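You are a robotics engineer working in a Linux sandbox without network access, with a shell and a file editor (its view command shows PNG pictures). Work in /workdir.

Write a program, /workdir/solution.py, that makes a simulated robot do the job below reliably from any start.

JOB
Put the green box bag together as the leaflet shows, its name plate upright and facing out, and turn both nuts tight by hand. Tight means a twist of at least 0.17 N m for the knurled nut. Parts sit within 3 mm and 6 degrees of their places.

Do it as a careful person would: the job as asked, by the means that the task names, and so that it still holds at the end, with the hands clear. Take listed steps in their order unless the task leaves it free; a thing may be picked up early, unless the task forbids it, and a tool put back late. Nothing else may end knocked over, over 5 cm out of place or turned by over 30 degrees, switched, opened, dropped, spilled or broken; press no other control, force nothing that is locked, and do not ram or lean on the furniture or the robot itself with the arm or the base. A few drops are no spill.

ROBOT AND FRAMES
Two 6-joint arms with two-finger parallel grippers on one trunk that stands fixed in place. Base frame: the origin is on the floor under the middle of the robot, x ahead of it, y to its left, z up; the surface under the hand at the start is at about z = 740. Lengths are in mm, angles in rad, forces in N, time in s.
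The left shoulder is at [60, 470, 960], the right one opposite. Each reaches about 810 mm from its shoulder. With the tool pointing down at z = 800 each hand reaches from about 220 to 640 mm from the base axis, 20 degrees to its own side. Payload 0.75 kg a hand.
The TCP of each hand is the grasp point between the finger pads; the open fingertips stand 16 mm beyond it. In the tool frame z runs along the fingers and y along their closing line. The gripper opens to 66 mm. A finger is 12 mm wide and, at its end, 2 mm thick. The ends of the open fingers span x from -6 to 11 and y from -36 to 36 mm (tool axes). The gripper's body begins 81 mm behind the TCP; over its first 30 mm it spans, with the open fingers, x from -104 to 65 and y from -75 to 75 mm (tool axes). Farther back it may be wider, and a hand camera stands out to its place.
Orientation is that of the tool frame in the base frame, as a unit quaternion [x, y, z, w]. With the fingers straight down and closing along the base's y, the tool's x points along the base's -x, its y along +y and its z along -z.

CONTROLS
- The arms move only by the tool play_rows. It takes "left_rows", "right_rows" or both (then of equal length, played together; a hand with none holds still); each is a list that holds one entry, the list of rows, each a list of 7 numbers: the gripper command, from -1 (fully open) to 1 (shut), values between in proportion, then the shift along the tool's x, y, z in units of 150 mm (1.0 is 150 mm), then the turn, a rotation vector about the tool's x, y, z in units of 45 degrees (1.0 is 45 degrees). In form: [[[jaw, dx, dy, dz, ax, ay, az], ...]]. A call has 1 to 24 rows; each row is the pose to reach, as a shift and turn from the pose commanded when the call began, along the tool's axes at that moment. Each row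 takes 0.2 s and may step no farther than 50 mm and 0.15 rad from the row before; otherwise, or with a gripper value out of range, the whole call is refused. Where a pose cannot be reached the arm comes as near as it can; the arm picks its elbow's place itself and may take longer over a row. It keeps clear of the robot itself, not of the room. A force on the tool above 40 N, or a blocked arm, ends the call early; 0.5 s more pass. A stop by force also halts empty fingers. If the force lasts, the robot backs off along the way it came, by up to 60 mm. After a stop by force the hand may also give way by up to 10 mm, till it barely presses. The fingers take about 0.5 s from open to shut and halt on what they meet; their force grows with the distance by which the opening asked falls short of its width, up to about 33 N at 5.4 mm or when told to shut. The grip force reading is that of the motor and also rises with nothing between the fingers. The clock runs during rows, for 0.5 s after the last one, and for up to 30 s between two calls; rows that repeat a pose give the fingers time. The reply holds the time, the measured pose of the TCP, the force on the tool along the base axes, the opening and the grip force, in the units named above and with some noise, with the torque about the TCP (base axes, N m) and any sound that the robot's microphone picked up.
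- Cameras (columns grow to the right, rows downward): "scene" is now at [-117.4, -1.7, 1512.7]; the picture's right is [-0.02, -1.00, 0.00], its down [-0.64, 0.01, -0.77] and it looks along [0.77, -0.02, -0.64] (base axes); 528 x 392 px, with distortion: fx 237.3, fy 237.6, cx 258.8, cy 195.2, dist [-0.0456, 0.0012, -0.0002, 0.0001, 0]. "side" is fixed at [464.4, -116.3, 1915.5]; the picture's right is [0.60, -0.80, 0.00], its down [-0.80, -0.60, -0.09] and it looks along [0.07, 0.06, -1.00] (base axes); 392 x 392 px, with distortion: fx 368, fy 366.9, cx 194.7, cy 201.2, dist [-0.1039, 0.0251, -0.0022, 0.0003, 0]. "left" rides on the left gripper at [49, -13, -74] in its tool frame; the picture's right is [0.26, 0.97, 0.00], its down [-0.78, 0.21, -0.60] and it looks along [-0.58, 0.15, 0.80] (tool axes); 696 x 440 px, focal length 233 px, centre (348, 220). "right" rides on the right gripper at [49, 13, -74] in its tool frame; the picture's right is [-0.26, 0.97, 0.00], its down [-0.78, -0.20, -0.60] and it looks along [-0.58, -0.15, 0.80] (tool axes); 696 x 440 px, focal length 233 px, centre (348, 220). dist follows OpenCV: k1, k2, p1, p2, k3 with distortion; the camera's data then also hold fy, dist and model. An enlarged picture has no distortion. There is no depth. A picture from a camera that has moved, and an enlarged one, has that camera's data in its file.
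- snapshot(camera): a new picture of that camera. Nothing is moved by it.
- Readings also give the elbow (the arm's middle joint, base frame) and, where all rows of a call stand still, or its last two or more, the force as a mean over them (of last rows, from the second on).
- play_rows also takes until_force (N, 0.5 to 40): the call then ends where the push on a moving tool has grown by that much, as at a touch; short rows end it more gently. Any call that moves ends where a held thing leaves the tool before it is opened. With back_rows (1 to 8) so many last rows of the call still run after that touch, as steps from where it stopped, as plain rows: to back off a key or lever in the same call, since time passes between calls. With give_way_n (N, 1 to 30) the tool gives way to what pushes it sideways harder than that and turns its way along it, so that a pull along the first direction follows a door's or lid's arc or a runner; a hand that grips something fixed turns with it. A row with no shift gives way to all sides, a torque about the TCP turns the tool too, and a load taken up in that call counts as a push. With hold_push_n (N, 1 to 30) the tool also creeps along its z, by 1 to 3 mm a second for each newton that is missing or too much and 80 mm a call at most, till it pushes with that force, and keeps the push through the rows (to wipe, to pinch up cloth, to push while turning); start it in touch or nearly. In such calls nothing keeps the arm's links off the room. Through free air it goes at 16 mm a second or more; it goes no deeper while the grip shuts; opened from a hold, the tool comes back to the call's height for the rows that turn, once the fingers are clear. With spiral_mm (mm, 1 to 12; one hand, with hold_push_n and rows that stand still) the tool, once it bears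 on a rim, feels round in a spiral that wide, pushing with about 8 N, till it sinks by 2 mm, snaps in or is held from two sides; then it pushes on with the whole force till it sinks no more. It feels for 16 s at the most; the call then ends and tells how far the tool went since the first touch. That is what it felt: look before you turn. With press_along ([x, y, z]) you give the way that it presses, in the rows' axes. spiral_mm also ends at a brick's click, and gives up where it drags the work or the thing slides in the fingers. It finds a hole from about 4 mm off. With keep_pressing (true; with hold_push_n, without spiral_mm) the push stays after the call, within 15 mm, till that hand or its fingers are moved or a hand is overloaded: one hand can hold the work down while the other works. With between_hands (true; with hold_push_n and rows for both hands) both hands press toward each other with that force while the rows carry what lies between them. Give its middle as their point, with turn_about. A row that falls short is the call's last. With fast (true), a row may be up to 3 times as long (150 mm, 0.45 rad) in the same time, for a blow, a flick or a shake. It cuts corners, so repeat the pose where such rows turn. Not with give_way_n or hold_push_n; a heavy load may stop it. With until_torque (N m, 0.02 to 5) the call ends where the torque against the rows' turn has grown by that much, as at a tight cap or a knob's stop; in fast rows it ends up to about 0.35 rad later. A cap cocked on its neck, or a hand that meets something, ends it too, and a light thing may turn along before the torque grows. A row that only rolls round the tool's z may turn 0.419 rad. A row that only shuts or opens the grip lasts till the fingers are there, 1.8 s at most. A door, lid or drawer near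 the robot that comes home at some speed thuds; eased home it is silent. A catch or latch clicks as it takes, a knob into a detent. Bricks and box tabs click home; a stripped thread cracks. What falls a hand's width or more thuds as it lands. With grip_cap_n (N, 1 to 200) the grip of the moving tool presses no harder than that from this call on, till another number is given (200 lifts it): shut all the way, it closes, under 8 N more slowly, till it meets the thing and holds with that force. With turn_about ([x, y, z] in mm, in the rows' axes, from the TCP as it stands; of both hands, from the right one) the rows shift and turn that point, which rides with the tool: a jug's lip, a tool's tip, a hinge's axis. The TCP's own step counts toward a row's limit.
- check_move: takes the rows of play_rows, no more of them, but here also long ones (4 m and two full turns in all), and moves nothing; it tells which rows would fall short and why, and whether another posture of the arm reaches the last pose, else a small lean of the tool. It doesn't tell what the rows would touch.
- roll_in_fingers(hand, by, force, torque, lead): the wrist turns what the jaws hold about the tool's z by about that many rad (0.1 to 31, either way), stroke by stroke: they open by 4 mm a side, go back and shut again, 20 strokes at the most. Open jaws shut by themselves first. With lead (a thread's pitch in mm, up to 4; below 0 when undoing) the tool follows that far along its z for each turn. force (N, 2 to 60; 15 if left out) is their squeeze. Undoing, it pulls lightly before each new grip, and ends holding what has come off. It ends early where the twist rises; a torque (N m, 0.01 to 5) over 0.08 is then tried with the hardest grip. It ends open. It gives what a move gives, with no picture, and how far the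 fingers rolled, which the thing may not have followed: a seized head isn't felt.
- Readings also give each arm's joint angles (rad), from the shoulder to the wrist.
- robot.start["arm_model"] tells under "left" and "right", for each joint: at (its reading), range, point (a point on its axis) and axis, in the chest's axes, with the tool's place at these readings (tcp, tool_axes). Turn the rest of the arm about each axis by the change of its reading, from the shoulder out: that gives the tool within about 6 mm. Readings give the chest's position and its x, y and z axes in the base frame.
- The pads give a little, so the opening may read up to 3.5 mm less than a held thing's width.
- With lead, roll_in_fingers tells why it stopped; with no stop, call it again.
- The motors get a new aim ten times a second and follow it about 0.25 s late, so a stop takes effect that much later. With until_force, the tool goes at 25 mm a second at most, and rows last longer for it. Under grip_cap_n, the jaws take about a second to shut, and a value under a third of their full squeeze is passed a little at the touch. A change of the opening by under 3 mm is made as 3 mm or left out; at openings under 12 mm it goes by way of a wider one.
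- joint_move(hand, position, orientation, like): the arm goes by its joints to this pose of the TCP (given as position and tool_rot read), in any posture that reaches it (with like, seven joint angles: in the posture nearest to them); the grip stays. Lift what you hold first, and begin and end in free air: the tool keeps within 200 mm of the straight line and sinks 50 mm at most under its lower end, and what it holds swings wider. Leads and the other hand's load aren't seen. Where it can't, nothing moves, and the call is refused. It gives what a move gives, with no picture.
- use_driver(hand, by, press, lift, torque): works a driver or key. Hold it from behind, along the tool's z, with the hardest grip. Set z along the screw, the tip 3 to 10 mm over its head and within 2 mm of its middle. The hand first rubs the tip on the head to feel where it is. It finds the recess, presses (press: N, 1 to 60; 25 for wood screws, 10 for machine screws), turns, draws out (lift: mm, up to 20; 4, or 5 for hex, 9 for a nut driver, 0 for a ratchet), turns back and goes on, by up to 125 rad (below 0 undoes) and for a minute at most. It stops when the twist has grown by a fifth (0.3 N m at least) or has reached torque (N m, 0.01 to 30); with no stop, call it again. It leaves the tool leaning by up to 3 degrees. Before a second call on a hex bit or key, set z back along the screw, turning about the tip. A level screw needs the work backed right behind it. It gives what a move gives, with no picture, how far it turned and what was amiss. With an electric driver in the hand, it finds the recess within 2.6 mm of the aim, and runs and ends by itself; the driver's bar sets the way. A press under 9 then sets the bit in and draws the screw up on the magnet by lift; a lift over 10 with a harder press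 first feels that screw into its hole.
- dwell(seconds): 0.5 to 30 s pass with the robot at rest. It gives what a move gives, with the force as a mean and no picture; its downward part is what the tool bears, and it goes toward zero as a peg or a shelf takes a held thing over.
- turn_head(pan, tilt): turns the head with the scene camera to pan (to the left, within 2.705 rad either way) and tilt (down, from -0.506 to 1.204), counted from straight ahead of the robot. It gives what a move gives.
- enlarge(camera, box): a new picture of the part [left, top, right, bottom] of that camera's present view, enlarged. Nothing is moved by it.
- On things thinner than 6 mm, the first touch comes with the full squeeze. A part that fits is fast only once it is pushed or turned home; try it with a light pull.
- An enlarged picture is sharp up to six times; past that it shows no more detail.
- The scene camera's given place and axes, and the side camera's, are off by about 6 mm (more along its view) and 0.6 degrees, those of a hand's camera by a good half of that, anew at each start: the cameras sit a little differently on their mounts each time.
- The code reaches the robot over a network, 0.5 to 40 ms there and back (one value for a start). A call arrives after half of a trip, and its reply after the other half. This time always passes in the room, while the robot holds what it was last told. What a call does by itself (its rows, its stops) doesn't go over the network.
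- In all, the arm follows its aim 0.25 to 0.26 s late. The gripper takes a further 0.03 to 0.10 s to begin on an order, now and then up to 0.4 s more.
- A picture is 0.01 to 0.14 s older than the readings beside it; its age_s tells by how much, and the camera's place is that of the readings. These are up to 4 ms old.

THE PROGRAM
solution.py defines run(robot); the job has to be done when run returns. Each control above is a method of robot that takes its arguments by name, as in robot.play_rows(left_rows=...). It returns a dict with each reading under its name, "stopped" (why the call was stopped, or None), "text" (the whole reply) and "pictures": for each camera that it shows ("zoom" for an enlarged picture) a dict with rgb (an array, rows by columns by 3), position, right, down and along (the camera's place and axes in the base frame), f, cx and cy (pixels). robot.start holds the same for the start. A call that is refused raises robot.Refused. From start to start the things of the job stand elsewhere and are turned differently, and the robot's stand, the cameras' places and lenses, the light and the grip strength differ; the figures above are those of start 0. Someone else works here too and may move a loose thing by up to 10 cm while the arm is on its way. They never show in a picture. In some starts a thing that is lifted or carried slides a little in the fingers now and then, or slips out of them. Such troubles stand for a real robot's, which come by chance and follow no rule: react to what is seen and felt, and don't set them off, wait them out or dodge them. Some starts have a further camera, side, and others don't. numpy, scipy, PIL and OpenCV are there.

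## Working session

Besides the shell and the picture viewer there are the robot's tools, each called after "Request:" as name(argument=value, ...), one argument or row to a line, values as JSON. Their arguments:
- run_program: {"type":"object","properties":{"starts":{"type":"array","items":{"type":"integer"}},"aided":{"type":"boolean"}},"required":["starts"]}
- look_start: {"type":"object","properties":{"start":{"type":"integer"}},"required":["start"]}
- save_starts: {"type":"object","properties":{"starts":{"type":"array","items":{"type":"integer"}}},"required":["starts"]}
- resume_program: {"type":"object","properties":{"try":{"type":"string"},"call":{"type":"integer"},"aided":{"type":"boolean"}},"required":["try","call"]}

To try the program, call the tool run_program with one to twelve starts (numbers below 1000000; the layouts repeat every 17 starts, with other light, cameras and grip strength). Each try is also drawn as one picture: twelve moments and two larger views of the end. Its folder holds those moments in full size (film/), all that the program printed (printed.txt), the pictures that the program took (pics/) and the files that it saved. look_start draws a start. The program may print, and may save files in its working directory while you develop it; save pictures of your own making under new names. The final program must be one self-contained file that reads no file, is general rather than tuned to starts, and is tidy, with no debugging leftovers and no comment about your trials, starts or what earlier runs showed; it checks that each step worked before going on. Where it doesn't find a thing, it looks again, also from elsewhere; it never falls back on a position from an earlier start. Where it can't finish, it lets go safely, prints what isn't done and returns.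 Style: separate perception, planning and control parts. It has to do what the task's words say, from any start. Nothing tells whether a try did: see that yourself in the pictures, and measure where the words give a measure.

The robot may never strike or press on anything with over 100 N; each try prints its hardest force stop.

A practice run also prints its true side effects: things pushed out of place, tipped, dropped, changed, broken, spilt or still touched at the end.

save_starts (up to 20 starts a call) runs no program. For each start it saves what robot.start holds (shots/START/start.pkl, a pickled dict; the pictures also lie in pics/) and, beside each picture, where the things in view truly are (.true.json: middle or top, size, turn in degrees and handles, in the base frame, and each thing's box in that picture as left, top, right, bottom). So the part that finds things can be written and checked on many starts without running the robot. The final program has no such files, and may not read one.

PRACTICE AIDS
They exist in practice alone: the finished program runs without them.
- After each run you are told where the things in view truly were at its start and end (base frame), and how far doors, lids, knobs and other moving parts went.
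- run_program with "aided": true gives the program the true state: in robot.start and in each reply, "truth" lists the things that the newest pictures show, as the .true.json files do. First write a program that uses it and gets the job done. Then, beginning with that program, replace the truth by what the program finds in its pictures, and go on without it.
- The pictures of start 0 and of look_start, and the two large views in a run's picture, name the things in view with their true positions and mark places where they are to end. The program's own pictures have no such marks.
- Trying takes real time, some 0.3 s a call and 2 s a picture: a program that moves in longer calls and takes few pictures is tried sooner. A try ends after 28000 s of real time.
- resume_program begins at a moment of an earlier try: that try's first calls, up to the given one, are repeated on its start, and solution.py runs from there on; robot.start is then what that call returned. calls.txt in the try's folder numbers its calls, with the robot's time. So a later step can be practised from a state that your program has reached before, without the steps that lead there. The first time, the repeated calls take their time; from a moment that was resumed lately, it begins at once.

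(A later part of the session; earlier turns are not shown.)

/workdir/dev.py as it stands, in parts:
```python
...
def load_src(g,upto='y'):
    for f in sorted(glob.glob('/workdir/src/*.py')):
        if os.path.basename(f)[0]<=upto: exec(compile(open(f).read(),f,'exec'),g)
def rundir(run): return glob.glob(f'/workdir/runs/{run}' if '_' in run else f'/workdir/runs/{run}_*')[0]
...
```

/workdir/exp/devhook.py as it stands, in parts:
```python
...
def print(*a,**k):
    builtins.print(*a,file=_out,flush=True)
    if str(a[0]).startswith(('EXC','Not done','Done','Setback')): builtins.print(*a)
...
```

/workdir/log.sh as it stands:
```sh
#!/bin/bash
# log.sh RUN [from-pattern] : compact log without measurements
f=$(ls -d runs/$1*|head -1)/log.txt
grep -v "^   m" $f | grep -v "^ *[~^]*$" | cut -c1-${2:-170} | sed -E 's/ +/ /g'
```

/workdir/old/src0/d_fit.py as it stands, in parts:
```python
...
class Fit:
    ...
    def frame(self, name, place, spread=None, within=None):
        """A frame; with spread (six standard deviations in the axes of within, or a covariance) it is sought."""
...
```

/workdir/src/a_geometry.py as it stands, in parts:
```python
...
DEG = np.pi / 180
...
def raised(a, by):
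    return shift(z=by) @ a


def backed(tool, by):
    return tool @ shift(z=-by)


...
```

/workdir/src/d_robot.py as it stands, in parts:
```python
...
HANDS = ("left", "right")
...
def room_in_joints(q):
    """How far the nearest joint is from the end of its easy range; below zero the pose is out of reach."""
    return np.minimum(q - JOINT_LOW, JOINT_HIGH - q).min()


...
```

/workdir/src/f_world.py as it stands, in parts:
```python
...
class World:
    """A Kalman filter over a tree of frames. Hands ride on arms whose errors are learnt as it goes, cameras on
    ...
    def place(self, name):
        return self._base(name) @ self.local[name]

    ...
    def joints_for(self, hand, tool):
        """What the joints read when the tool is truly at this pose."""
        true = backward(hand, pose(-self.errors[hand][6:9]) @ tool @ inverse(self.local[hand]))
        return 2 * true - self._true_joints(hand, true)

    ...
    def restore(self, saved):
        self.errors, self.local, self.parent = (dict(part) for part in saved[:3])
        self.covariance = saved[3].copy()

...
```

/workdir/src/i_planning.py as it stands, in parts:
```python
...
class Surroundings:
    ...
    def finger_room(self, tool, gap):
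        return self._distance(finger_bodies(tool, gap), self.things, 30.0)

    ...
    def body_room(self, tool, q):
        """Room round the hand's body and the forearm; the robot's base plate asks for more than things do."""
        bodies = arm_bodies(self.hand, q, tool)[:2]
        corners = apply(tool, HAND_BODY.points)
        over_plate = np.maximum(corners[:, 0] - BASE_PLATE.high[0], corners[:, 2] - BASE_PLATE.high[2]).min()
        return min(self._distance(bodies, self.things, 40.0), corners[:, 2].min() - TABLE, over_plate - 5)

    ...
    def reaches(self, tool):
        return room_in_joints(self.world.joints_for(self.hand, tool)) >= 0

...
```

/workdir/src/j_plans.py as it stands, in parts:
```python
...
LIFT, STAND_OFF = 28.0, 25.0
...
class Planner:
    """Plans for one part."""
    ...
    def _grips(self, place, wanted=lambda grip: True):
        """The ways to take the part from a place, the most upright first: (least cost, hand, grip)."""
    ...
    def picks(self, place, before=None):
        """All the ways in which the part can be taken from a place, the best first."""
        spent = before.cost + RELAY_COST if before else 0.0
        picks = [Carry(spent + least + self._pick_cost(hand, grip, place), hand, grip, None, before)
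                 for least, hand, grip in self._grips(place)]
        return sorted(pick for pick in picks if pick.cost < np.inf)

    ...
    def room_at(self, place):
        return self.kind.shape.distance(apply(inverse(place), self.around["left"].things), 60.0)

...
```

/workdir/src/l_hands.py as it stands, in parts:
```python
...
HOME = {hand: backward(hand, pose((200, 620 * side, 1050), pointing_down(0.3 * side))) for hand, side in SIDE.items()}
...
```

```bash
cd /workdir && for r in 032_start2 032_start5; do echo "#### $r"; ./log.sh $r 200 | grep -v "settle\|_sinks_to\|review_table\|_height_in\|relay.*NONE\|anywhere.*NONE\|no way is found" | tail -60; done
```

```text
#### 032_start2
 set_down c49-58 1s right F [1.6, 0.3, -2.1]
 take c64-76 1s bag right lean 0 gap 26.5 off [ 0.52 -0. -0.44 0. 0.27 -0. ]
 set_down c76-84 1s right F [0.4, 0.8, -2.1]
== bring_bag c33-90 13s () t=115 clock 158.5 
 take c93-105 1s lining left lean 20 gap 51.0 off [-4.46 -0.63 -0.57 0.81 -0.79 0.17]
== _seating c105-105 0s left lean 20 pinch [ 0. 0. 86.] w61 cost 2.2 goal [0. 0. 0. slip 3.4 1.1
 SOUND 107 heard: thud
DROP lining 17/22 [311. 18. 163.] tilt 1 yaw 90
Setback: dropped on purpose: lining
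 likely_spots c133-133 2s lining near [311. 20. 903.] [[323.0, 29.0, 796.0], [350.0, 29.0, 849.0]]
 identify c147-147 8s lining True [341. 32. 738.] tilt 0 yaw 93 unread set() m2.21 e0.93 t0 | m2.20 e0.93 t0 | m2.14 e0.99 t180
 relay c147-147 2s lining picks 198 left lean 0 pinch [ 0. -29. 78.] w3 cost 1.0 goal [260. 315. 740.] tilt 0 yaw 150
 take c147-161 1s lining left lean 0 gap 1.4 off [-2. 0.84 14.23 1.3 -0.19 0.1 ]
 set_down c161-171 2s left F [-0.1, -0.7, -1.2]
 take c177-190 1s lining left lean 0 gap 51.3 off [-0.82 -2.68 -0.82 1.82 -0.25 -0.12]
== _seating c190-190 0s left lean 0 pinch [ 0. 0. 86.] w61 cost 2.4 goal [0. 0. 0.] slip 0.9 1.8
 _engage c193-220 1s True height 75.3
== fit c114-231 27s ('lining',) t=329 clock 447.8 [-0.03 0.4 -1.62 -0.43 0.06 -0.02]
 take c234-248 0s divider 1 left lean 0 gap 10.2 off [ 0.81 0.77 -1.12 -0.33 0.15 -0.36]
== _seating c248-248 0s left lean 0 pinch [ 0. 0. 80.] w12 cost 0.1 goal [0. 0. 0.] slip 1.3 0.5
 SOUND 250 heard: thud
DROP divider 1 20/24 [289. 66. 158.] tilt 1 yaw -8
Setback: dropped on purpose: divider 1
 likely_spots c273-273 2s divider 1 near [289. 66. 898.] [[448.0, 33.0, 769.0]]
 identify c286-286 4s divider 1 True [410. 57. 766.] tilt 90 yaw 60 unread {'divider 1'} m2.02 e0.83 t90 | m2.02 e0.83 t90 | m2.02 e0.83 t90
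 relay c286-286 3s divider 1 picks 28 left lean 0 pinch [-18.1 0. 10. ] w4.8 cost 8.2 goal [365. 270. 761.] tilt 90 yaw -0
 take c286-298 1s divider 1 left lean 0 gap 3.7 off [-0.35 0.23 0.01 -0.18 0.68 -0.2 ]
 set_down c298-307 3s left F [-0.3, 0.5, -0.1]
 likely_spots c326-326 2s divider 1 near [365. 269. 761.] [[357.0, 313.0, 746.0]]
 READ divider 1 left camera c 330 [0] True
 identify c337-337 3s divider 1 True [361. 268. 745.] tilt 90 yaw 5 unread set() m2.14 e0.92 t90 | m2.14 e0.92 t90 | m2.13 e0.91 t90
 take c337-350 0s divider 1 left lean 40 gap 52.4 off [-0.92 0.9 0.35 -0.37 0.05 -0.28]
== _seating c350-350 0s left lean 40 pinch [ 0. -2. 80.] w54.2 cost 3.5 goal [0. 0. slip 1.0 0.5
 _engage c354-363 1s True height 81.6
== fit c257-373 34s ('divider 1',) t=582 clock 770.4 [-0.07 0.44 -0.07 -0.3 0.19 0.43]
 take c376-389 1s divider 2 left lean 0 gap 10.2 off [ 0.99 0.21 -0.96 0.11 0.12 -0.21]
== _seating c389-389 0s left lean 0 pinch [ 0. 0. 80.] w12 cost 0.1 goal [0. 0. 0.] slip 1.3 0.3
 SOUND 391 heard: thud
DROP divider 2 13/24 [393. 108. 52.] tilt 1 yaw -43
Setback: dropped on purpose: divider 2
 likely_spots c414-414 2s divider 2 near [394. 108. 792.] [[339.0, 174.0, 746.0]]
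 READ divider 2 left camera c 418 [2] True
 identify c427-427 5s divider 2 True [372. 144. 745.] tilt 90 yaw 49 unread set() m2.18 e0.95 t90 | m2.18 e0.95 t90 | m2.17 e0.94 t90
 relay c427-427 1s divider 2 picks 5 left lean 20 pinch [ 0. -2. 10.] w54.2 cost 7.6 goal [365. 360. 746.] tilt 90 yaw 180
 take c427-440 0s divider 2 left lean 20 gap 52.4 off [ 0.27 0.24 -0.53 0.47 0.11 -0.16]
 set_down c440-449 1s left F [1.7, -0.2, -2.5]
 likely_spots c466-466 2s divider 2 near [364. 359. 745.] [[364.0, 315.0, 746.0]]
 READ divider 2 left camera c 470 [0] True
 identify c477-477 4s divider 2 True [365. 359. 745.] tilt 90 yaw 180 unread set() m2.13 e0.91 t90 | m2.13 e0.91 t90 | m2.11 e0.90 t90
 take c477-490 0s divider 2 left lean 45 gap 52.4 off [ 0.76 0.35 0.32 -0.12 0.39 0.01]
== _seating c490-490 0s left lean 45 pinch [ 0. -2. 80.] w54.2 cost 6.0 goal [0. 0. slip 0.8 0.4
 _engage c493-505 1s True height 79.1
== fit c398-516 29s ('divider 2',) t=849 clock 1077.6 [ 0.84 -0.01 0.65 -0.08 0.08 0.09]
 take c519-532 1s mirror left lean 0 gap 3.7 off [ 1.4 -0.01 -0.81 0.02 0.43 -0.01]
== _seating c532-532 0s left lean 0 pinch [ 0. 0. 78.] w4.9 cost 0.0 goal [0. 0. 0. slip 1.1 0.4
DROP mirror 10/16 [347. 72. 116.] tilt 1 yaw -91
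Setback: dropped on purpose: mirror
 likely_spots c556-556 3s mirror near [348. 71. 857.] [[358.0, 118.0, 743.0]]
 identify c569-569 6s mirror True [315. 109. 741.] tilt 90 yaw -78 unread set() m2.04 e0.90 t90 | m2.04 e0.90 t90 | m2.04 e0.89 t90
Not done: fit the mirror, fit the plate, fit the rim, fit the handle, fit the washer 1, fit the washer 2, fit the nut 1, fit the nut 2, tighten the nut 1, tighten the nut 2
#### 032_start5
 likely_spots c102-102 2s lining near [567. 243. 780.] [[608.0, 245.0, 800.0]]
 identify c113-113 9s lining True [603. 246. 739.] tilt 0 yaw -88 unread set() m2.24 e0.95 t0 | m2.24 e0.95 t0 | m2.24 e0.95 t0
 take c113-129 0s lining left lean 10 gap 50.2 off [-0.83 -3.77 -0.47 2.46 -0.31 0.54]
== _seating c129-129 0s left lean 10 pinch [ 0. 0. 86.] w61 cost 2.4 goal [0. 0. 0. slip 0.5 2.5
 _engage c133-150 2s True height 74.3
== fit c88-161 21s ('lining',) t=226 clock 312.4 [ 1.16 -0.97 -1.66 -0.74 0.06 -0. ]
 take c164-177 0s divider 1 left lean 0 gap 10.2 off [ 1.08 0.93 -1.25 -0.49 0.14 -0.41]
== _seating c177-177 0s left lean 0 pinch [ 0. 0. 80.] w12 cost 0.1 goal [0. 0. 0.] slip 1.5 0.7
 SOUND 179 heard: thud
DROP divider 1 21/27 [330. 99. 142.] tilt 1 yaw -14
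Setback: dropped on purpose: divider 1
 likely_spots c202-202 2s divider 1 near [330. 99. 882.] [[347.0, 80.0, 746.0]]
 READ divider 1 left camera c 206 [2] True
 identify c215-215 4s divider 1 True [365. 122. 744.] tilt 90 yaw 155 unread set() m2.12 e0.93 t90 | m2.11 e0.93 t90 | m2.10 e0.92 t90
 relay c215-215 2s divider 1 picks 17 left lean 20 pinch [ 0. -2. 10.] w54.2 cost 6.2 goal [365. 340. 746.] tilt 90 yaw -0
 take c215-228 0s divider 1 left lean 20 gap 52.5 off [ 0.12 0.19 -0.58 0.1 -0.14 -0.53]
 set_down c228-236 5s left F [2.5, -1.3, -1.8]
 likely_spots c253-253 2s divider 1 near [365. 339. 745.] [[366.0, 384.0, 746.0]]
 READ divider 1 left camera c 263 [0] True
 identify c266-266 3s divider 1 True [365. 340. 745.] tilt 90 yaw -1 unread set() m2.07 e0.88 t90 | m2.07 e0.88 t90 | m2.07 e0.88 t90
 take c266-278 0s divider 1 left lean 40 gap 52.5 off [-0.46 -0.19 0.16 0.27 0.26 0.08]
== _seating c278-278 0s left lean 40 pinch [ 0. -2. 80.] w54.2 cost 3.4 goal [0. 0. slip 0.7 0.4
 _engage c282-293 1s True height 80.7
== fit c186-304 33s ('divider 1',) t=461 clock 628.8 [ 0.03 -0.27 -0.29 0.31 0.45 -0.14]
 take c307-322 0s divider 2 left lean 0 gap 10.2 off [ 0.45 0.27 0.01 -0.02 0.05 -0.07]
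== _seating c322-322 0s left lean 0 pinch [ 0. 0. 80.] w12 cost 0.1 goal [0. 0. 0.] slip 0.5 0.1
 SOUND 323 heard: thud
DROP divider 2 10/26 [465. 231. 66.] tilt 0 yaw -51
Setback: dropped on purpose: divider 2
 likely_spots c346-346 2s divider 2 near [465. 231. 805.] [[391.0, 262.0, 746.0]]
 READ divider 2 left camera c 350 [2] True
 identify c357-357 3s divider 2 True [431. 241. 745.] tilt 90 yaw 62 unread set() m2.17 e0.94 t90 | m2.16 e0.94 t90 | m2.14 e0.92 t90
 relay c357-357 2s divider 2 picks 28 left lean 5 pinch [ 0. -2. 45.] w54.2 cost 5.0 goal [400. 185. 746.] tilt 90 yaw 180
 take c357-371 0s divider 2 left lean 5 gap 52.5 off [-0.48 -0.08 -1.09 0.01 -0.36 0.16]
 set_down c371-379 1s left F [0.1, -0.8, -1.9]
 likely_spots c398-398 2s divider 2 near [400. 185. 745.] [[401.0, 141.0, 746.0]]
 READ divider 2 left camera c 402 [0] True
 identify c411-411 3s divider 2 True [401. 185. 744.] tilt 90 yaw -180 unread set() m2.09 e0.90 t90 | m2.09 e0.90 t90 | m2.08 e0.88 t90
 take c411-424 0s divider 2 right lean 40 gap 52.5 off [-0.13 -0.34 -0.55 0.15 -0.13 -0.01]
== _seating c424-424 0s right lean 40 pinch [ 0. -2. 80.] w54.2 cost 3.4 goal [0. 0. slip 0.5 0.2
 _engage c428-437 1s True height 80.9
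== fit c330-447 28s ('divider 2',) t=707 clock 937.7 [-0.27 -0.02 -0.34 -0.15 -0.5 -0.03]
 take c450-462 1s mirror left lean 0 gap 3.8 off [ 0.73 0.44 -1.75 -0.45 0.19 -0.39]
== _seating c462-462 0s left lean 0 pinch [ 0. 0. 78.] w4.9 cost 0.0 goal [0. 0. 0. slip 1.8 0.6
DROP mirror 3/20 [473. 284. 62.] tilt 0 yaw -84
Setback: dropped on purpose: mirror
 likely_spots c486-486 3s mirror near [474. 284. 802.] [[485.0, 344.0, 789.0]]
 identify c499-499 5s mirror True [487. 344. 746.] tilt 5 yaw -83 unread set() m1.98 e0.86 t5 | m1.98 e0.85 t5 | m1.97 e0.85 t175
 take c499-512 1s mirror left lean 0 gap 3.8 off [ 0.67 0.3 -1.57 -0.31 0.24 -0.43]
== _seating c512-512 0s left lean 0 pinch [ 0. 0. 78.] w4.9 cost 0.0 goal [0. 0. 0. slip 1.6 0.6
 _engage c515-526 1s True height 74.9
== fit c470-537 16s ('mirror',) t=874 clock 1116.0 [ 0.64 0. 0.36 -0.4 0.38 0.39]
 take c540-553 0s plate left lean 0 gap 2.9 off [ 0.24 -0.24 -1.72 0.31 0.3 0.24]
== _seating c553-553 0s left lean 0 pinch [ 0. 0. 27.] w3.5 cost 2.1 goal [0. 0. 0. slip 1.7 0.5
DROP plate 6/18 [412. 141. 26.] tilt 0 yaw -86
Setback: dropped on purpose: plate
 likely_spots c577-577 2s plate near [411. 141. 765.] [[430.0, 199.0, 742.0]]
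 READ plate left camera c 587 [2] False
 identify c590-590 4s plate True [414. 196. 740.] tilt 90 yaw 98 unread {'plate'} m2.07 e0.96 t90 | m2.07 e0.96 t90 | m2.07 e0.96 t90
Not done: fit the plate, fit the rim, fit the handle, fit the washer 1, fit the washer 2, fit the nut 1, fit the nut 2, tighten the nut 1, tighten the nut 2
```

View /workdir/runs/032_start5/film.png

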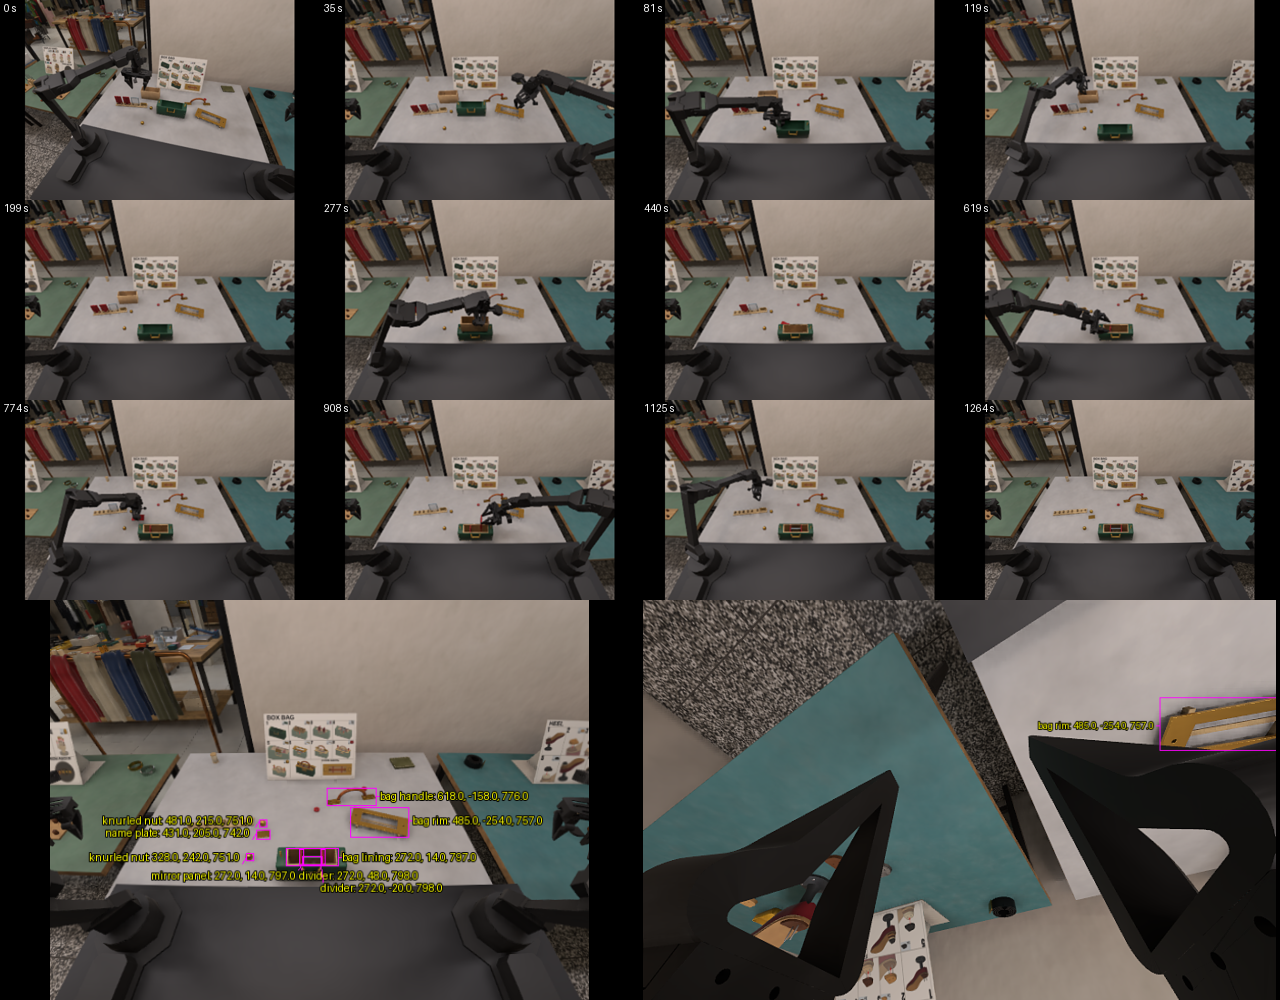

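```bash
cd /workdir && cat dev.py res.py && sed -n 1,105p src/d_robot.py
```

```text
import glob,json,pickle,sys,time,os
import numpy as np, cv2
from PIL import Image
np.set_printoptions(precision=2,suppress=True,linewidth=170)
def load_src(g,upto='y'):
    for f in sorted(glob.glob('/workdir/src/*.py')):
        if os.path.basename(f)[0]<=upto: exec(compile(open(f).read(),f,'exec'),g)
def rundir(run): return glob.glob(f'/workdir/runs/{run}' if '_' in run else f'/workdir/runs/{run}_*')[0]
def picdata(run,n):
    f=n if isinstance(n,str) else glob.glob(rundir(run)+f'/pics/{n:03d}_*.png')[0]
    d=json.load(open(f[:-4]+'.json'));d['rgb']=np.array(Image.open(f).convert('RGB'));return d
def dots(im,px,col,scale,r=1.0):
    for p in px: cv2.circle(im,tuple(int(round(v*16)) for v in np.clip((p+.5)*scale-.5,-999,9999)),int(16*r),col,-1,cv2.LINE_AA,4)
def overlay(world,picture,names,scale=1.5,rot=True,text=''):
    im=cv2.resize(np.clip(picture.smooth,0,255).astype(np.uint8),None,fx=scale,fy=scale,interpolation=cv2.INTER_CUBIC)
    for n in names:
        if n not in world.local: continue
        e=world.edges(picture,n)
        if not len(e): continue
        s,x=e.profiles(4);good=(s*np.exp(-.5*(x/1.4)**2)).max(1)>0.15
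        dots(im,e.pixels[good],(0,255,255),scale);dots(im,e.pixels[~good],(255,0,255),scale)
    if rot and picture.camera!='scene camera': im=np.ascontiguousarray(im[::-1,::-1])
    cv2.putText(im,text,(4,14),0,.5,(255,255,0),1)
    return im
def sheet(ims,out='/workdir/pics/m.png',cols=2):
    w=max(i.shape[1] for i in ims);h=max(i.shape[0] for i in ims)
    M=np.zeros((h*((len(ims)+cols-1)//cols),w*cols,3),np.uint8)
    for k,i in enumerate(ims): M[k//cols*h:k//cols*h+i.shape[0],k%cols*w:k%cols*w+i.shape[1]]=i
    Image.fromarray(M).save(out)
def layout(s):
    T={}
    for f in glob.glob(f'/workdir/shots/{s%17}/pics/*.true.json'):
        for t in json.load(open(f))['things']: T[(t['name'],tuple(t['centre']))]=t
    return list(T.values())
class Run:
    """logged run: pictures by call number, measurements"""
    def __init__(s,run,g):
        s.dir=rundir(run);s.g=g;d=pickle.load(open(s.dir+'/dev.pkl','rb'));s.log=d['log'];s.meas=d['meas']
        s.calls=[k for k,(n,a,r) in enumerate(s.log) if n in('snapshot','enlarge')]
        s.files=[f for f in sorted(glob.glob(s.dir+'/pics/*.png'),key=lambda f:int(os.path.basename(f).split('_')[0])) if not os.path.basename(f).startswith('000_')]
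        s.files=s.files[len(s.files)-len(s.calls):]
    def data(s,call):
        call=max(c for c in s.calls if c<=call);n,a,r=s.log[call];d=dict(list(r['pictures'].values())[0])
        d['rgb']=np.array(Image.open(s.files[s.calls.index(call)]).convert('RGB'));return a['camera'],d
    def picture(s,call): return s.g['Picture'](*s.data(call))
    def world(s,m,after=False):
        M=s.meas[m];w=s.g['World'](np.eye(4));st=M['before']
        w.restore((M['after'] if after else st[:3])+(np.diag(st[3].astype(float)) if st[3].ndim==1 else st[3].astype(float),));w.joints=dict(M['joints']);w.gap=dict(M['gap']);w.shapes['lining']=s.g['lining_shape'](round(M.get('lw',61),1));return w
    def show(s,m,scale=1.0,after=True,names=None):
        M=s.meas[m];return overlay(s.world(m,after),s.picture(M['call']),names or [M['name']],scale,text=f"m{m} c{M['call']} {M['name']} {M['share']}"[:34])
# res.py RUN tag [until]: builds a solution that resumes there
import sys,pickle,base64,zlib,subprocess
from dev import rundir
d=pickle.load(open(rundir(sys.argv[1])+'/dev.pkl','rb'))
S=[s for s in d['states'] if s['tag']==sys.argv[2]][0];S['until']=sys.argv[3] if len(sys.argv)>3 else 'nut 2'
open('exp/resume.py','w').write('import zlib,base64\nRESUME=pickle.loads(zlib.decompress(base64.b64decode(%r)))\n'%base64.b64encode(zlib.compress(pickle.dumps(S))))
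subprocess.run('./mk.sh m '+' '.join(sys.argv[4:])+' exp/devhook.py exp/resume.py',shell=True);print(rundir(sys.argv[1]),'call',S['call'])


# =============================================================================
# Models: the robot
# =============================================================================

HANDS = ("left", "right")
SIDE = {"left": 1, "right": -1}
SHOULDER = {hand: np.array([60.0, 470.0 * side, 960.0]) for hand, side in SIDE.items()}
UPPER_ARM, FOREARM, TOOL_LENGTH = np.array([59.55, 0.0, 300.0]), 300.0, 199.8
JOINT_LOW = np.array([-3.0, -1.75, 0.40, -2.6, 0.35, -2.95])
JOINT_HIGH = np.array([3.0, 1.15, 3.00, 2.6, 2.15, 2.95])
WIDEST = 66.0
PAD = np.array([3.5, 0.0, 11.0])

FINGER_TIP = np.vstack([box((-1.44, 8.45), (0, 1.47), (15.9,)), box((-21.2, 19.95), (5.38, 25.26), (-40,))])
FINGER_ROOT = np.vstack([FINGER_TIP[4:], box((-24, 29), (7, 32), (-56, -81))])
FINGERS = [Shape([("black", mirrored(p, y=s)) for p in (FINGER_TIP, FINGER_ROOT)], grain=4) for s in BOTH]
OPEN_FINGERS = Shape([("black", mirrored(FINGER_TIP + Y * WIDEST / 2, y=s)) for s in BOTH],
                     grain=1, trust=lambda p: p[:, 2] > -30)
HAND_BODY = Shape([("black", box(*sides)) for sides in (
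    ((-34, 34), (-76, 76), (-135, -75)), ((30, 66), (-27, 27), (-105, -65)),
    ((-104, -30), (-30, 30), (-155, -100)), ((-40, 40), (-40, 40), (-230, -135)))], grain=8)
LINK = Shape([("black", box((-32, 32), (-38, 38), (0, 300)))], grain=10)
BASE_PLATE = Shape([("black", box((-150, 180), (-700, 700), (TABLE, 833)))], grain=8)


def other(hand):
    return "left" if hand == "right" else "right"


def links(hand, q):
    """The frames of the six joints (each before its link), their axes, and the tool's pose."""
    frames, axes, now = [], [], pose(SHOULDER[hand])
    offsets = (0, 0, 0), UPPER_ARM, (0, 0, FOREARM), (0, 0, 0), (0, 0, 0), (0, 0, TOOL_LENGTH)
    for angle, rolls, offset in zip(q, (1, 0, 0, 1, 0, 1), offsets):
        axis = np.array([0.0, 1 - rolls, -SIDE[hand] * rolls])
        now = now @ pose(axes=turn(axis * angle))
        frames.append(now)
        axes.append(now[:3, :3] @ axis)
        now = now @ pose(offset)
    return np.array(frames), np.array(axes), now


def forward(hand, q):
    return links(hand, q)[2]


def jacobian(hand, q, point=None):
    """How a point riding on the tool (the TCP if none) shifts and turns with the joints."""
    frames, axes, tool = links(hand, q)
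    return np.vstack([np.cross(axes, (tool[:3, 3] if point is None else point) - frames[:, :3, 3]).T, axes.T])


def weight_on_joints(hand, q):
    """Roughly the torque (N m) of the arm's own weight on each joint."""
    frames, axes, tool = links(hand, q)
    at = frames[:, :3, 3]
    masses = (1, 0.3 * at[1] + 0.7 * at[2], 0.8), (2, (at[2] + at[3]) / 2, 0.75), (5, (at[4] + tool[:3, 3]) / 2, 0.9)
    return sum(np.sum(axes * np.cross(place - at, -0.0098 * mass * UP), 1) * (np.arange(6) <= last)
               for last, place, mass in masses)


def backward(hand, tool):
    """Joint angles for a pose, with the elbow up and the wrist bent down."""
    spin = -SIDE[hand]
    wrist = tool[:3, 3] - TOOL_LENGTH * tool[:3, 2] - SHOULDER[hand]
    upper, crook = norm(UPPER_ARM), np.arctan2(UPPER_ARM[0], UPPER_ARM[2])
    bend = np.arccos(np.clip((wrist @ wrist - upper ** 2 - FOREARM ** 2) / (2 * upper * FOREARM), -1, 0.998))
    waist = np.arctan2(wrist[1], wrist[0])
    lift = (np.arctan2(np.hypot(*wrist[:2]), wrist[2]) - crook
            - np.arctan2(FOREARM * np.sin(bend), upper + FOREARM * np.cos(bend)))
    m = (rot_z(waist) @ rot_y(lift + bend + crook)).T @ tool[:3, :3]
    return np.array([spin * waist, lift, bend + crook, spin * np.arctan2(m[1, 2], m[0, 2]),
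                     np.arccos(np.clip(m[2, 2], -1, 1)), spin * np.arctan2(m[2, 1], -m[2, 0])])


def room_in_joints(q):
    """How far the nearest joint is from the end of its easy range; below zero the pose is out of reach."""
    return np.minimum(q - JOINT_LOW, JOINT_HIGH - q).min()


def pointing_down(yaw=0.0, lean=0.0):
    """Tool axes with the camera facing along yaw, and the wrist leaning back to the camera's side."""
    return rot_z(yaw) @ rot_y(np.pi - lean)


def camera_mount(hand):
    """The hand camera's pose in the tool frame, as built."""
    side = SIDE[hand]
    axes = np.array([[0.256 * side, 0.967, 0], [-0.776, 0.2055 * side, -0.596], [-0.576, 0.153 * side, 0.803]]).T
    return pose((48.3, -12.75 * side, -73.8), Rotation.from_matrix(axes).as_matrix())


def finger_bodies(tool, gap):
    return [(finger, tool @ shift(y=s * gap / 2)) for finger, s in zip(FINGERS, BOTH)]


def fingertips(gap):
    return np.vstack([mirrored(FINGER_TIP[:4] + Y * gap / 2, y=s) for s in BOTH])


def arm_bodies(hand, q, tool):
    frames = links(hand, q)[0]
    return [(HAND_BODY, tool), (LINK, frames[2]), (LINK, frames[1] @ pose(axes=rot_y(11 * DEG)))]
```

```bash
cd /workdir && cat src/f_world.py
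```

```text
# =============================================================================
# Perception: where everything is, and how surely
# =============================================================================

ENOUGH_EDGES = 0.55


def spread(across, up, tilt, yaw):
    """Six standard deviations of a pose, from mm and degrees."""
    return np.array([across, across, up, tilt * DEG, tilt * DEG, yaw * DEG])


def lever(offset):
    """Carries a step over to a point that lies this far from the one it was told for."""
    result = np.eye(6)
    result[:3, 3:] = -skew(offset)
    return result


def in_axes(place):
    return np.kron(np.eye(2), place[:3, :3])


class World:
    """A Kalman filter over a tree of frames. Hands ride on arms whose errors are learnt as it goes, cameras on
    hands, and things stand on the table (None), ride on a hand, or sit on a stand or in the bag."""

    ARM_ERRORS = np.r_[[0.025] * 6, 5, 5, 5, 0.001, 0.0015, 0.004, 0.004]  # joint zeros, base shift, sag
    TOOL_WOBBLE = spread(0.35, 0.35, 0.12, 0.1)
    PICTURE_ERROR = spread(0.1, 0.15, 0.12, 0.08)

    def __init__(self, scene_camera):
        frames = (*HANDS, "left camera", "right camera", "scene camera", *THINGS)
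        arm = len(self.ARM_ERRORS)
        self.arm_slot = {hand: slice(k * arm, (k + 1) * arm) for k, hand in enumerate(HANDS)}
        self.slot = {name: slice(2 * arm + 6 * k, 2 * arm + 6 * k + 6) for k, name in enumerate(frames)}
        self.covariance = np.diag(np.r_[self.ARM_ERRORS, self.ARM_ERRORS, np.zeros(6 * len(frames))] ** 2)
        self.errors = {hand: np.zeros(arm) for hand in HANDS}
        self.parent, self.local, self.joints, self.gap = {}, {}, {}, {}
        self.missed, self.upset = set(), set()
        self.last_place = {name: pose((*WORK_AREA.mean(0), TABLE)) for name in THINGS}
        self.shapes = {name: kind_of(name).shape for name in THINGS} | {hand: OPEN_FINGERS for hand in HANDS}
        self.put("scene camera", scene_camera, spread(6, 6, 0.6, 0.6))
        for hand in HANDS:
            self.put(hand, np.eye(4), self.TOOL_WOBBLE)
            self.put(hand + " camera", camera_mount(hand), spread(2.8, 2.8, 0.3, 0.3), hand)
        for stand, stock in STOCK.items():
            for part, offset in stock.items():
                self.put(part, offset, spread(1.0, 0.2, 0.7, 0.7), stand)

    # --- the tree -------------------------------------------------------------------------------------------

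    def put(self, name, local, doubt, parent=None):
        """Starts afresh with a frame."""
        slot = self.slot[name]
        self.parent[name], self.local[name] = parent, local
        self.covariance[slot, :] = self.covariance[:, slot] = 0
        self.covariance[slot, slot] = np.diag(doubt ** 2)

    def forget(self, name):
        if self.knows(name):
            self.last_place[name] = self.place(name)
        self.local.pop(name, None)

    def lose(self, name):
        """A thing may have fallen, and may lie anyhow."""
        self.forget(name)
        self.upset.add(name)

    def miss(self, name):
        """A thing isn't seen where it was. The first time, it or its stand has likely just been shifted."""
        if name in self.missed:
            self.lose(name)
        elif not self.in_bag(name):
            self.forget(self.parent[name] or name)
        self.missed.add(name)

    def flip(self, name, flip):
        """A thing turns out to lie another way round than was thought."""
        change = np.eye(len(self.covariance))
        change[self.slot[name], self.slot[name]] = lever(self.local[name][:3, :3] @ flip[:3, 3])
        self.local[name], self.covariance = self.local[name] @ flip, change @ self.covariance @ change.T

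    def swap(self, a, b):
        """Two like things on the table change names."""
        order = np.arange(len(self.covariance))
        order[self.slot[a]], order[self.slot[b]] = order[self.slot[b]].copy(), order[self.slot[a]].copy()
        self.covariance = self.covariance[np.ix_(order, order)]
        self.local[a], self.local[b] = self.local[b], self.local[a]

    def knows(self, name):
        return name is None or (name in self.local and self.knows(self.parent[name]))

    def things(self):
        return [name for name in THINGS if self.knows(name)]

    def load_of(self, name):
        """The parts that a thing carries, and where; also while its own place isn't known."""
        return {part: self.local[part] for part in SEATS if part in self.local and self.parent[part] == name}

    def in_bag(self, name):
        return name in self.load_of("bag")

    def riding_on(self, frame):
        """The things that move with a frame."""
        own = [name for name in THINGS if name in self.local and self.parent[name] == frame]
        return own + [name for child in own for name in self.riding_on(child)]

    def _true_joints(self, hand, q):
        errors = self.errors[hand]
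        return q + errors[:6] + np.r_[0, errors[9:], 0] * weight_on_joints(hand, q)

    def _base(self, name):
        """The pose of what a frame rides on."""
        if name in HANDS:
            return pose(self.errors[name][6:9]) @ forward(name, self._true_joints(name, self.joints[name]))
        return np.eye(4) if self.parent[name] is None else self.place(self.parent[name])

    def place(self, name):
        return self._base(name) @ self.local[name]

    def relative(self, frame, name):
        return inverse(self.place(frame)) @ self.place(name)

    def joints_for(self, hand, tool):
        """What the joints read when the tool is truly at this pose."""
        true = backward(hand, pose(-self.errors[hand][6:9]) @ tool @ inverse(self.local[hand]))
        return 2 * true - self._true_joints(hand, true)

    def tool_at(self, hand, q):
        return pose(self.errors[hand][6:9]) @ forward(hand, self._true_joints(hand, q)) @ self.local[hand]

    def _slope(self, name, point):
        """How a point riding on a frame shifts and turns with the filter's state."""
        rows = np.zeros((6, len(self.covariance)))
        while name is not None:
            rows[:, self.slot[name]] = lever(point - self.place(name)[:3, 3]) @ in_axes(self._base(name))
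            if name in HANDS:
                q = self.joints[name]
                joints = jacobian(name, self._true_joints(name, q), point)
                rows[:, self.arm_slot[name]] = np.c_[joints, np.eye(6, 3), (joints * weight_on_joints(name, q))[:, 1:5]]
            name = self.parent[name]
        return rows

    def _relative_slope(self, frame, name):
        origin = self.place(name)[:3, 3]
        return self._slope(name, origin) - self._slope(frame, origin)

    def doubt(self, frame, name):
        """The covariance of a thing's pose as against a frame, in base axes."""
        rows = self._relative_slope(frame, name)
        return rows @ self.covariance @ rows.T

    def attach(self, name, parent):
        """From now on the thing moves with another frame."""
        place, rows = self.place(name), self._relative_slope(parent, name)
        self.parent[name] = parent
        base = self._base(name)
        self.local[name] = inverse(base) @ place
        change = np.eye(len(self.covariance))
        change[self.slot[name]] = in_axes(base).T @ rows
        self.covariance = change @ self.covariance @ change.T

    def shake(self, name, doubt, about=None):
        """A thing may have moved by about this much, in the axes and round the origin of a pose (else its own)."""
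        place = self.place(name)
        about = place if about is None else about
        rows = in_axes(self._base(name)).T @ lever(place[:3, 3] - about[:3, 3]) @ in_axes(about)
        self.covariance[self.slot[name], self.slot[name]] += rows * doubt ** 2 @ rows.T

    def _move(self, state):
        self.errors = {hand: self.errors[hand] + state[self.arm_slot[hand]] for hand in HANDS}
        self.local = {name: nudged(local, state[self.slot[name]]) for name, local in self.local.items()}

    def know(self, name, frame, place, doubt):
        """Takes in that a thing is at a place, within a doubt in that place's axes, as against a frame."""
        axes = in_axes(place).T
        rows = axes @ self._relative_slope(frame, name)
        gain = self.covariance @ rows.T @ np.linalg.inv(rows @ self.covariance @ rows.T + np.diag(doubt ** 2))
        self._move(gain @ axes @ step_between(self.place(name), place))
        self.covariance -= gain @ rows @ self.covariance

    def read(self, hand, q, gap):
        """New readings. What the arm's model leaves unexplained changes as the arm moves."""
        keep = np.exp(-norm(q - self.joints.get(hand, q)) / 0.6)
        slot = self.slot[hand]
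        self.joints[hand], self.gap[hand] = q, gap
        self.local[hand] = nudged(np.eye(4), keep * step_between(np.eye(4), self.local[hand]))
        self.covariance[slot, :] *= keep
        self.covariance[:, slot] *= keep
        self.covariance[slot, slot] += np.diag((1 - keep ** 2) * self.TOOL_WOBBLE ** 2)

    def readings(self):
        return dict(self.joints), dict(self.gap)

    @contextmanager
    def as_in(self, picture):
        """The arms as they were when a picture was taken."""
        now, (self.joints, self.gap) = self.readings(), picture.readings
        yield
        self.joints, self.gap = now

    def snapshot(self):
        return dict(self.errors), dict(self.local), dict(self.parent), self.covariance.copy()

    def restore(self, saved):
        self.errors, self.local, self.parent = (dict(part) for part in saved[:3])
        self.covariance = saved[3].copy()

    # --- measuring ------------------------------------------------------------------------------------------

    def bodies(self, names):
        return [(self.shapes[name], self.place(name)) for name in names]

    def in_the_way(self, camera, name):
        """All that may hide a thing from a camera, or lie behind it."""
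        bodies = self.bodies([thing for thing in self.things() if thing != name]) + [(BASE_PLATE, np.eye(4))]
        if self.knows("bag"):
            bodies.append((SHADE, self.place("bag")))
        for hand in HANDS:
            tool = self.place(hand)
            if name != hand:
                bodies += finger_bodies(tool, self.gap[hand])
            if camera != hand + " camera":
                bodies += arm_bodies(hand, self.joints[hand], tool)
        return bodies

    def edges(self, picture, name, extra=np.zeros(6)):
        bodies = [(self.shapes[name], nudged(self.place(name), extra))] + self.in_the_way(picture.camera, name)
        return Edges(picture, self.place(picture.camera), bodies)

    def measure(self, picture, name):
        """Fits a thing (or a hand's open fingers) to a picture, and keeps the result if enough of its edges are
        there. Returns that share, or None if too little of the thing is in view."""
        saved, rows = self.snapshot(), self._relative_slope(picture.camera, name)
        prior = rows @ self.covariance @ rows.T + np.diag(self.PICTURE_ERROR ** 2)
        information, step = np.linalg.inv(prior), np.zeros(6)
        gain = self.covariance @ rows.T @ information
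        edges = self.edges(picture, name)
        if len(edges) < 25:
            return None
        doubt = np.median(edges.doubt(prior))
        for width in [None] * (int(doubt > 0.8) + int(doubt > 8)) + [2.5, 1.5, 1.0]:
            if width is None:
                step = step + edges.search(prior, -information @ step)
            else:
                change, told, share = edges.refine(prior, -information @ step, width)
                step = step + change
            self.restore(saved)
            self._move(gain @ step)
            edges = self.edges(picture, name, step - rows @ gain @ step)
            if len(edges) < 15:
                share = 0.0
                break
        if share < ENOUGH_EDGES:
            self.restore(saved)
            return share
        rows = self._relative_slope(picture.camera, name)
        prior = rows @ self.covariance @ rows.T + np.diag(self.PICTURE_ERROR ** 2)
        gain = self.covariance @ rows.T @ np.linalg.inv(prior)
        self.covariance -= gain @ (prior - np.linalg.inv(np.linalg.inv(prior) + told)) @ gain.T
        self.covariance = (self.covariance + self.covariance.T) / 2
        return share
```

```bash
cd /workdir && cat > t26.py <<'E'
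from dev import *
load_src(globals(),'m')
def world_at(run,k=-1):
    d=pickle.load(open(rundir(run)+'/dev.pkl','rb'));I=d['ids'][k];w=World(np.eye(4));w.restore(I['snap']);w.joints=dict(HOME);w.gap={h:66. for h in HANDS}
    return w,I['name'],I['call']
if __name__=='__main__':
  for run in ('032_start1','032_start2','032_start5'):
    w,n,c=world_at(run);P=Planner(w,n);place=w.place(n);print(run,n,place[:3,3],'room',P.room_at(place))
    t=time.time();P.picks(place);print('time',time.time()-t)
    rows=[]
    for least,hand,grip in P._grips(place):
        tool=place@grip.tool;A=P.around[hand];q=w.joints_for(hand,tool);back=backed(tool,grip.depth+STAND_OFF)
        rows.append((hand,grip.pinch.frame[:3,3],round(grip.lean/DEG),round(room_in_joints(q),2),round(A.finger_room(tool,grip.opening),1),round(A.finger_room(tool,grip.width+8),1),round(A.body_room(tool,q),1),A.reaches(raised(tool,50))))
    rows=[r for r in rows if r[3]>0 and r[-1]]
    for r in sorted(rows,key=lambda r:-min(r[4],r[6]-5))[:5]: print(r)
E
python3 t26.py
```

```text
032_start1 divider 2 [371.64  17.02 743.3 ] room 20.800311765122125
time 0.37225770950317383
('left', array([ 0., -2., 10.]), 50, np.float64(0.3), np.float64(16.3), np.float64(18.0), np.float64(5.6), np.True_)
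('left', array([ 0., -2., 10.]), 40, np.float64(0.33), np.float64(13.1), np.float64(14.1), np.float64(3.4), np.True_)
('left', array([ 0., -2., 10.]), 45, np.float64(0.32), np.float64(14.4), np.float64(15.4), np.float64(3.4), np.True_)
('left', array([ 0., -2., 10.]), 40, np.float64(0.33), np.float64(12.2), np.float64(14.1), np.float64(2.0), np.True_)
('left', array([ 0., -2., 10.]), 35, np.float64(0.34), np.float64(11.3), np.float64(12.5), np.float64(1.2), np.True_)
032_start2 mirror [315.16 108.92 741.2 ] room 7.595161160718305
time 0.3874979019165039
('left', array([ 0.  , -1.95, 78.  ]), 15, np.float64(0.3), np.float64(29.2), np.float64(29.2), np.float64(35.4), np.True_)
('left', array([ 0.  , -1.95, 78.  ]), 10, np.float64(0.34), 30.0, 30.0, np.float64(31.9), np.True_)
('left', array([ 0.  , -1.95, 78.  ]), 20, np.float64(0.26), np.float64(24.9), np.float64(24.9), np.float64(30.4), np.True_)
('left', array([ 0.  , -1.95, 78.  ]), 5, np.float64(0.37), 30.0, 30.0, np.float64(27.5), np.True_)
('left', array([ 0.  , -1.95, 78.  ]), 10, np.float64(0.36), 30.0, 30.0, np.float64(26.8), np.True_)
032_start5 plate [414.33 196.43 740.39] room 21.967794316561367
time 0.31084513664245605
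('left', array([0.  , 2.65, 6.  ]), 0, np.float64(0.47), 30.0, 30.0, 40.0, np.True_)
('left', array([0.  , 2.65, 6.  ]), 5, np.float64(0.39), 30.0, 30.0, 40.0, np.True_)
('left', array([0.  , 2.65, 6.  ]), 5, np.float64(0.44), 30.0, 30.0, 40.0, np.True_)
('left', array([ 0.  ,  2.65, 16.  ]), 10, np.float64(0.32), np.float64(30.0), np.float64(29.7), 40.0, np.True_)
('left', array([0.  , 2.65, 6.  ]), 10, np.float64(0.31), 30.0, 30.0, 40.0, np.True_)
```

```bash
cd /workdir && grep -n "\.know(" src/*; grep -n "def on_table" -A8 src/*.py | cut -d- -f3-; sed -n '/^class PoseSearch/,/^def read_/p' src/g_search.py
```

```text
src/g_search.py:179:def on_table(shape, places, height=0.0):
    """The poses raised or lowered until the shape's lowest point is at a height over the table."""
    places = places.copy()
    places[..., 2, 3] = TABLE + height - (places[..., 2, :3] @ shape.hull.T).min(-1)
    return places


def height_of(shape, places):
    return places[..., 2, 3] - on_table(shape, places)[..., 2, 3]
class PoseSearch:
    """Tries a part in all poses against the evidence of some pictures, not far from where it was last known."""

    def __init__(self, name, views, near):
        self.kind, self.views, self.near = kind_of(name), views, near
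        self.shape, self.skin, self.rng = self.kind.shape, skin_of(self.kind), np.random.default_rng(0)

    def middles(self, places):
        return places[..., :3, :3] @ self.shape.middle + places[..., :3, 3]

    def score(self, places, reach=0.0):
        flat = places.reshape(-1, 4, 4)
        total = np.concatenate([sum(view.score(part, self.skin, reach) for view in self.views)
                                for part in np.array_split(flat, len(flat) // 2000 + 1)])
        far = np.maximum(norm((self.middles(flat) - self.near)[:, :2]) - 150, 0)
        return (total - far / 2000 - np.minimum(height_of(self.shape, flat), 30) / 200).reshape(places.shape[:-2])

    def _seeds(self, view, count):
        """Poses that put some point of the part on a telling pixel; most of them rest on the table."""
        rng, (points, _, materials) = self.rng, self.skin
        material = np.bincount(materials[materials != MATERIAL["glass"]]).argmax()
        chances = np.maximum(view.maps[0.0][material] - 0.2, 1e-9).ravel().astype(float)
        rays = view.rays.reshape(-1, 3)[rng.choice(len(chances), count, p=chances / chances.sum())]
        tilts = rng.normal(size=(count, 3)) * rng.choice([0, 0, 0.15, 0.4, 2], count)[:, None]
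        places = np.array(self.kind.rests)[rng.integers(len(self.kind.rests), size=count)]
        places[:, :3, :3] = (Rotation.from_rotvec(np.outer(rng.uniform(0, 2 * np.pi, count), UP))
                             * Rotation.from_rotvec(tilts)).as_matrix() @ places[:, :3, :3]
        places = on_table(self.shape, places, rng.uniform(0, 125, count) * (rng.random(count) < 0.25))
        offsets = np.einsum("nij,nj->ni", places[:, :3, :3], rng.choice(points[materials == material], count))
        ways = (places[:, 2, 3] + offsets[:, 2] - view.eye[2, 3]) / np.minimum(rays[:, 2], -1e-3)
        places[:, :3, 3] = view.eye[:3, 3] + rays * ways[:, None] - offsets
        return places

    def _distinct(self, places, most, reach, apart, marks=None):
        """The best of the poses that differ by more than some mm at some marks (if none: at the part's ends)."""
        places = places[np.argsort(-self.score(places, reach))[:1500]]
        if marks is None:
            axis = np.outer((0, 1), self.shape.high * UP)
            marks = axis if self.kind.is_round else box(*zip(self.shape.low, self.shape.high))
        outline = np.array([(places @ alike)[:, :3] @ np.c_[marks, np.ones(len(marks))].T for alike in self.kind.alike])
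        left, picked = np.ones(len(places), bool), []
        while left.any() and len(picked) < most:
            picked.append(left.argmax())
            left &= np.linalg.norm(outline - outline[0, picked[-1]], axis=2).max(2).min(0) > apart
        return places[picked]

    def climb(self, places, reach, size, rounds, level=False):
        """Improves each pose by random steps of about a size (mm) that shrink; level: only along the table."""
        ways = np.r_[1, 1, 1 - level, np.r_[1 - level, 1 - level, 1] / np.clip(self.shape.high[0], 8, 45)]
        for size in size * np.geomspace(1, 0.4, rounds):
            steps = self.rng.normal(size=(len(places), 36, 6)) * size * ways * (self.rng.random((len(places), 36, 6)) < 0.6)
            steps[:, 0] = 0
            trials = np.repeat(places[:, None], 36, 1)
            turns = Rotation.from_rotvec(steps[..., 3:].reshape(-1, 3)).as_matrix().reshape(-1, 36, 3, 3)
            trials[..., :3, :3] = turns @ trials[..., :3, :3]
            trials[..., :3, 3] += self.middles(places)[:, None] + steps[..., :3] - self.middles(trials)
            trials = on_table(self.shape, trials, np.maximum(height_of(self.shape, trials), 0))
            places = trials[np.arange(len(places)), self.score(trials, reach).argmax(1)]
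        return places

    def best(self, most, by_middle=False):
        """The poses that fit best, however the part may be supported; by_middle: each at a spot of its own."""
        size, spots = min(norm(self.shape.high - self.shape.low) / 14, 8), self.shape.middle[None] if by_middle else None
        places = np.vstack([self._seeds(view, 16000 // len(self.views)) for view in self.views])
        for count, reach, step, rounds in ((50, 3.0, 1, 7), (20, 1.2, 0.5, 9), (10, 0.0, 0.25, 12)):
            places = self.climb(self._distinct(places, count, reach, (1 + step) * size, spots), reach, step * size, rounds)
        return self._distinct(places, most, 0.0, 50 if by_middle else 1.5 * size, spots)

    def _at_rest(self, rest, middle):
        """Poses in one of the ways to rest on the table. Colours tell where a round part is, but hardly its turn."""
        yaws = np.arange(0, 360, 360 if self.kind.is_round and is_upright(rest) else 24) * DEG
        places = np.array([pose((0, 0, TABLE), rot_z(yaw)) @ rest for yaw in yaws])
        places[:, :2, 3] += (middle - self.middles(places))[:, :2]
        if self.kind.is_round:
            return places
        places = self.climb(self.climb(places, 3.0, 8, 8, True), 1.2, 2, 6, True)
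        return self._distinct(self.climb(places, 0.0, 1, 6, True), 2, 0.0, 12)

    def guesses(self):
        """Poses for the edges to choose from, each with how far it may be off and how much it is favoured."""
        kind, free = self.kind, list(self.best(3))
        resting = [place for rest in kind.rests for place in self._at_rest(rest, self.middles(free[0]))]
        found = [(place @ flip, spread(2, 2, 4, 4), 0.0) for place in free + resting * (not kind.is_round)
                 for flip in kind.flips[:1 if kind.is_flat else 2]]
        found += [(place, spread(2, 0.2, 0.1, 0.1) if is_upright(place) else spread(2, 0.5, 4, 8), 0.05)
                  for place in resting * kind.is_round]
        return [guess for guess in found if self.score(guess[0]) > 0.55 * self.score(free[0])]


# =============================================================================
# Perception: which way up a part is
# =============================================================================

def surface(picture, world, name, points):
    """The log brightness at a table (two axes) of points on a part, and which of them are in plain view."""
    eye, points = world.place(picture.camera), apply(world.place(name), points)
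    pixels = picture.pixels(eye, points)
    hidden = cast(world.in_the_way(picture.camera, name), eye[:3, 3], points.reshape(-1, 3) - eye[:3, 3])[0] < 1
    return tone(picture.colours(pixels))[..., 2], picture.holds(pixels) & ~hidden.reshape(points.shape[:2])


def hole_shows(picture, world, nut):
    """Up to 1 if a nut is dark where its hole should show, down to -1 if it isn't."""
    facing = -unit(world.relative(nut, picture.camera)[:3, 3])[2]
    tones, clear = surface(picture, world, nut, np.array([circle(0, 0, 0, radius) for radius in (2, 3.7, 5.5, 7)]))
    if facing < 0.25 or clear.mean() < 0.6:
        return 0.0
    return facing * np.clip((np.median(tones[2:]) - np.median(tones[:2], 1).min()) / 0.45 - 1, -1, 1)


class Face:
    """The face of a flat part that is turned to a camera, as a table of log brightness: rows z, columns x. flips
    tells the two ways that the part may truly lie if this is its front: as in the table, or upside down."""

    def __init__(self, picture, world, name, xs, zs):
        kind = kind_of(name)
        view = world.relative(name, picture.camera)[:3, 3] - kind.shape.middle
        self.is_front = view[1] < 0
        self.flips = kind.flips[:2] if self.is_front else kind.flips[2:]
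        points = np.dstack(np.broadcast_arrays(xs, kind.shape.low[1], zs[:, None]))
        self.tones, self.clear = surface(picture, world, name, apply(self.flips[0], points))
        self.detail = picture.f * abs(view[1]) / (view @ view)  # pixels to the mm


def strokes(values):
    return cv2.GaussianBlur(values, (0, 0), 0.8) - cv2.GaussianBlur(values, (0, 0), 3.5, sigmaY=0.8)


def lettering_fit(tones, clear):
    """The best correlation of some tones with the lettering, which may be a little off their middle."""
    model = strokes(np.repeat(LETTERING, 2, 0))
    found, weights = -strokes(np.ascontiguousarray(tones)) * clear, np.ascontiguousarray(clear, np.float32)
    product, power, model_power = (cv2.matchTemplate(a, b, cv2.TM_CCORR) for a, b in (
        (found, model), (found ** 2, np.ones_like(model)), (weights, model ** 2)))
    return (product / np.sqrt(np.maximum(power * model_power, 1e-9))).max()


def read_lettering(picture, world, name):
```

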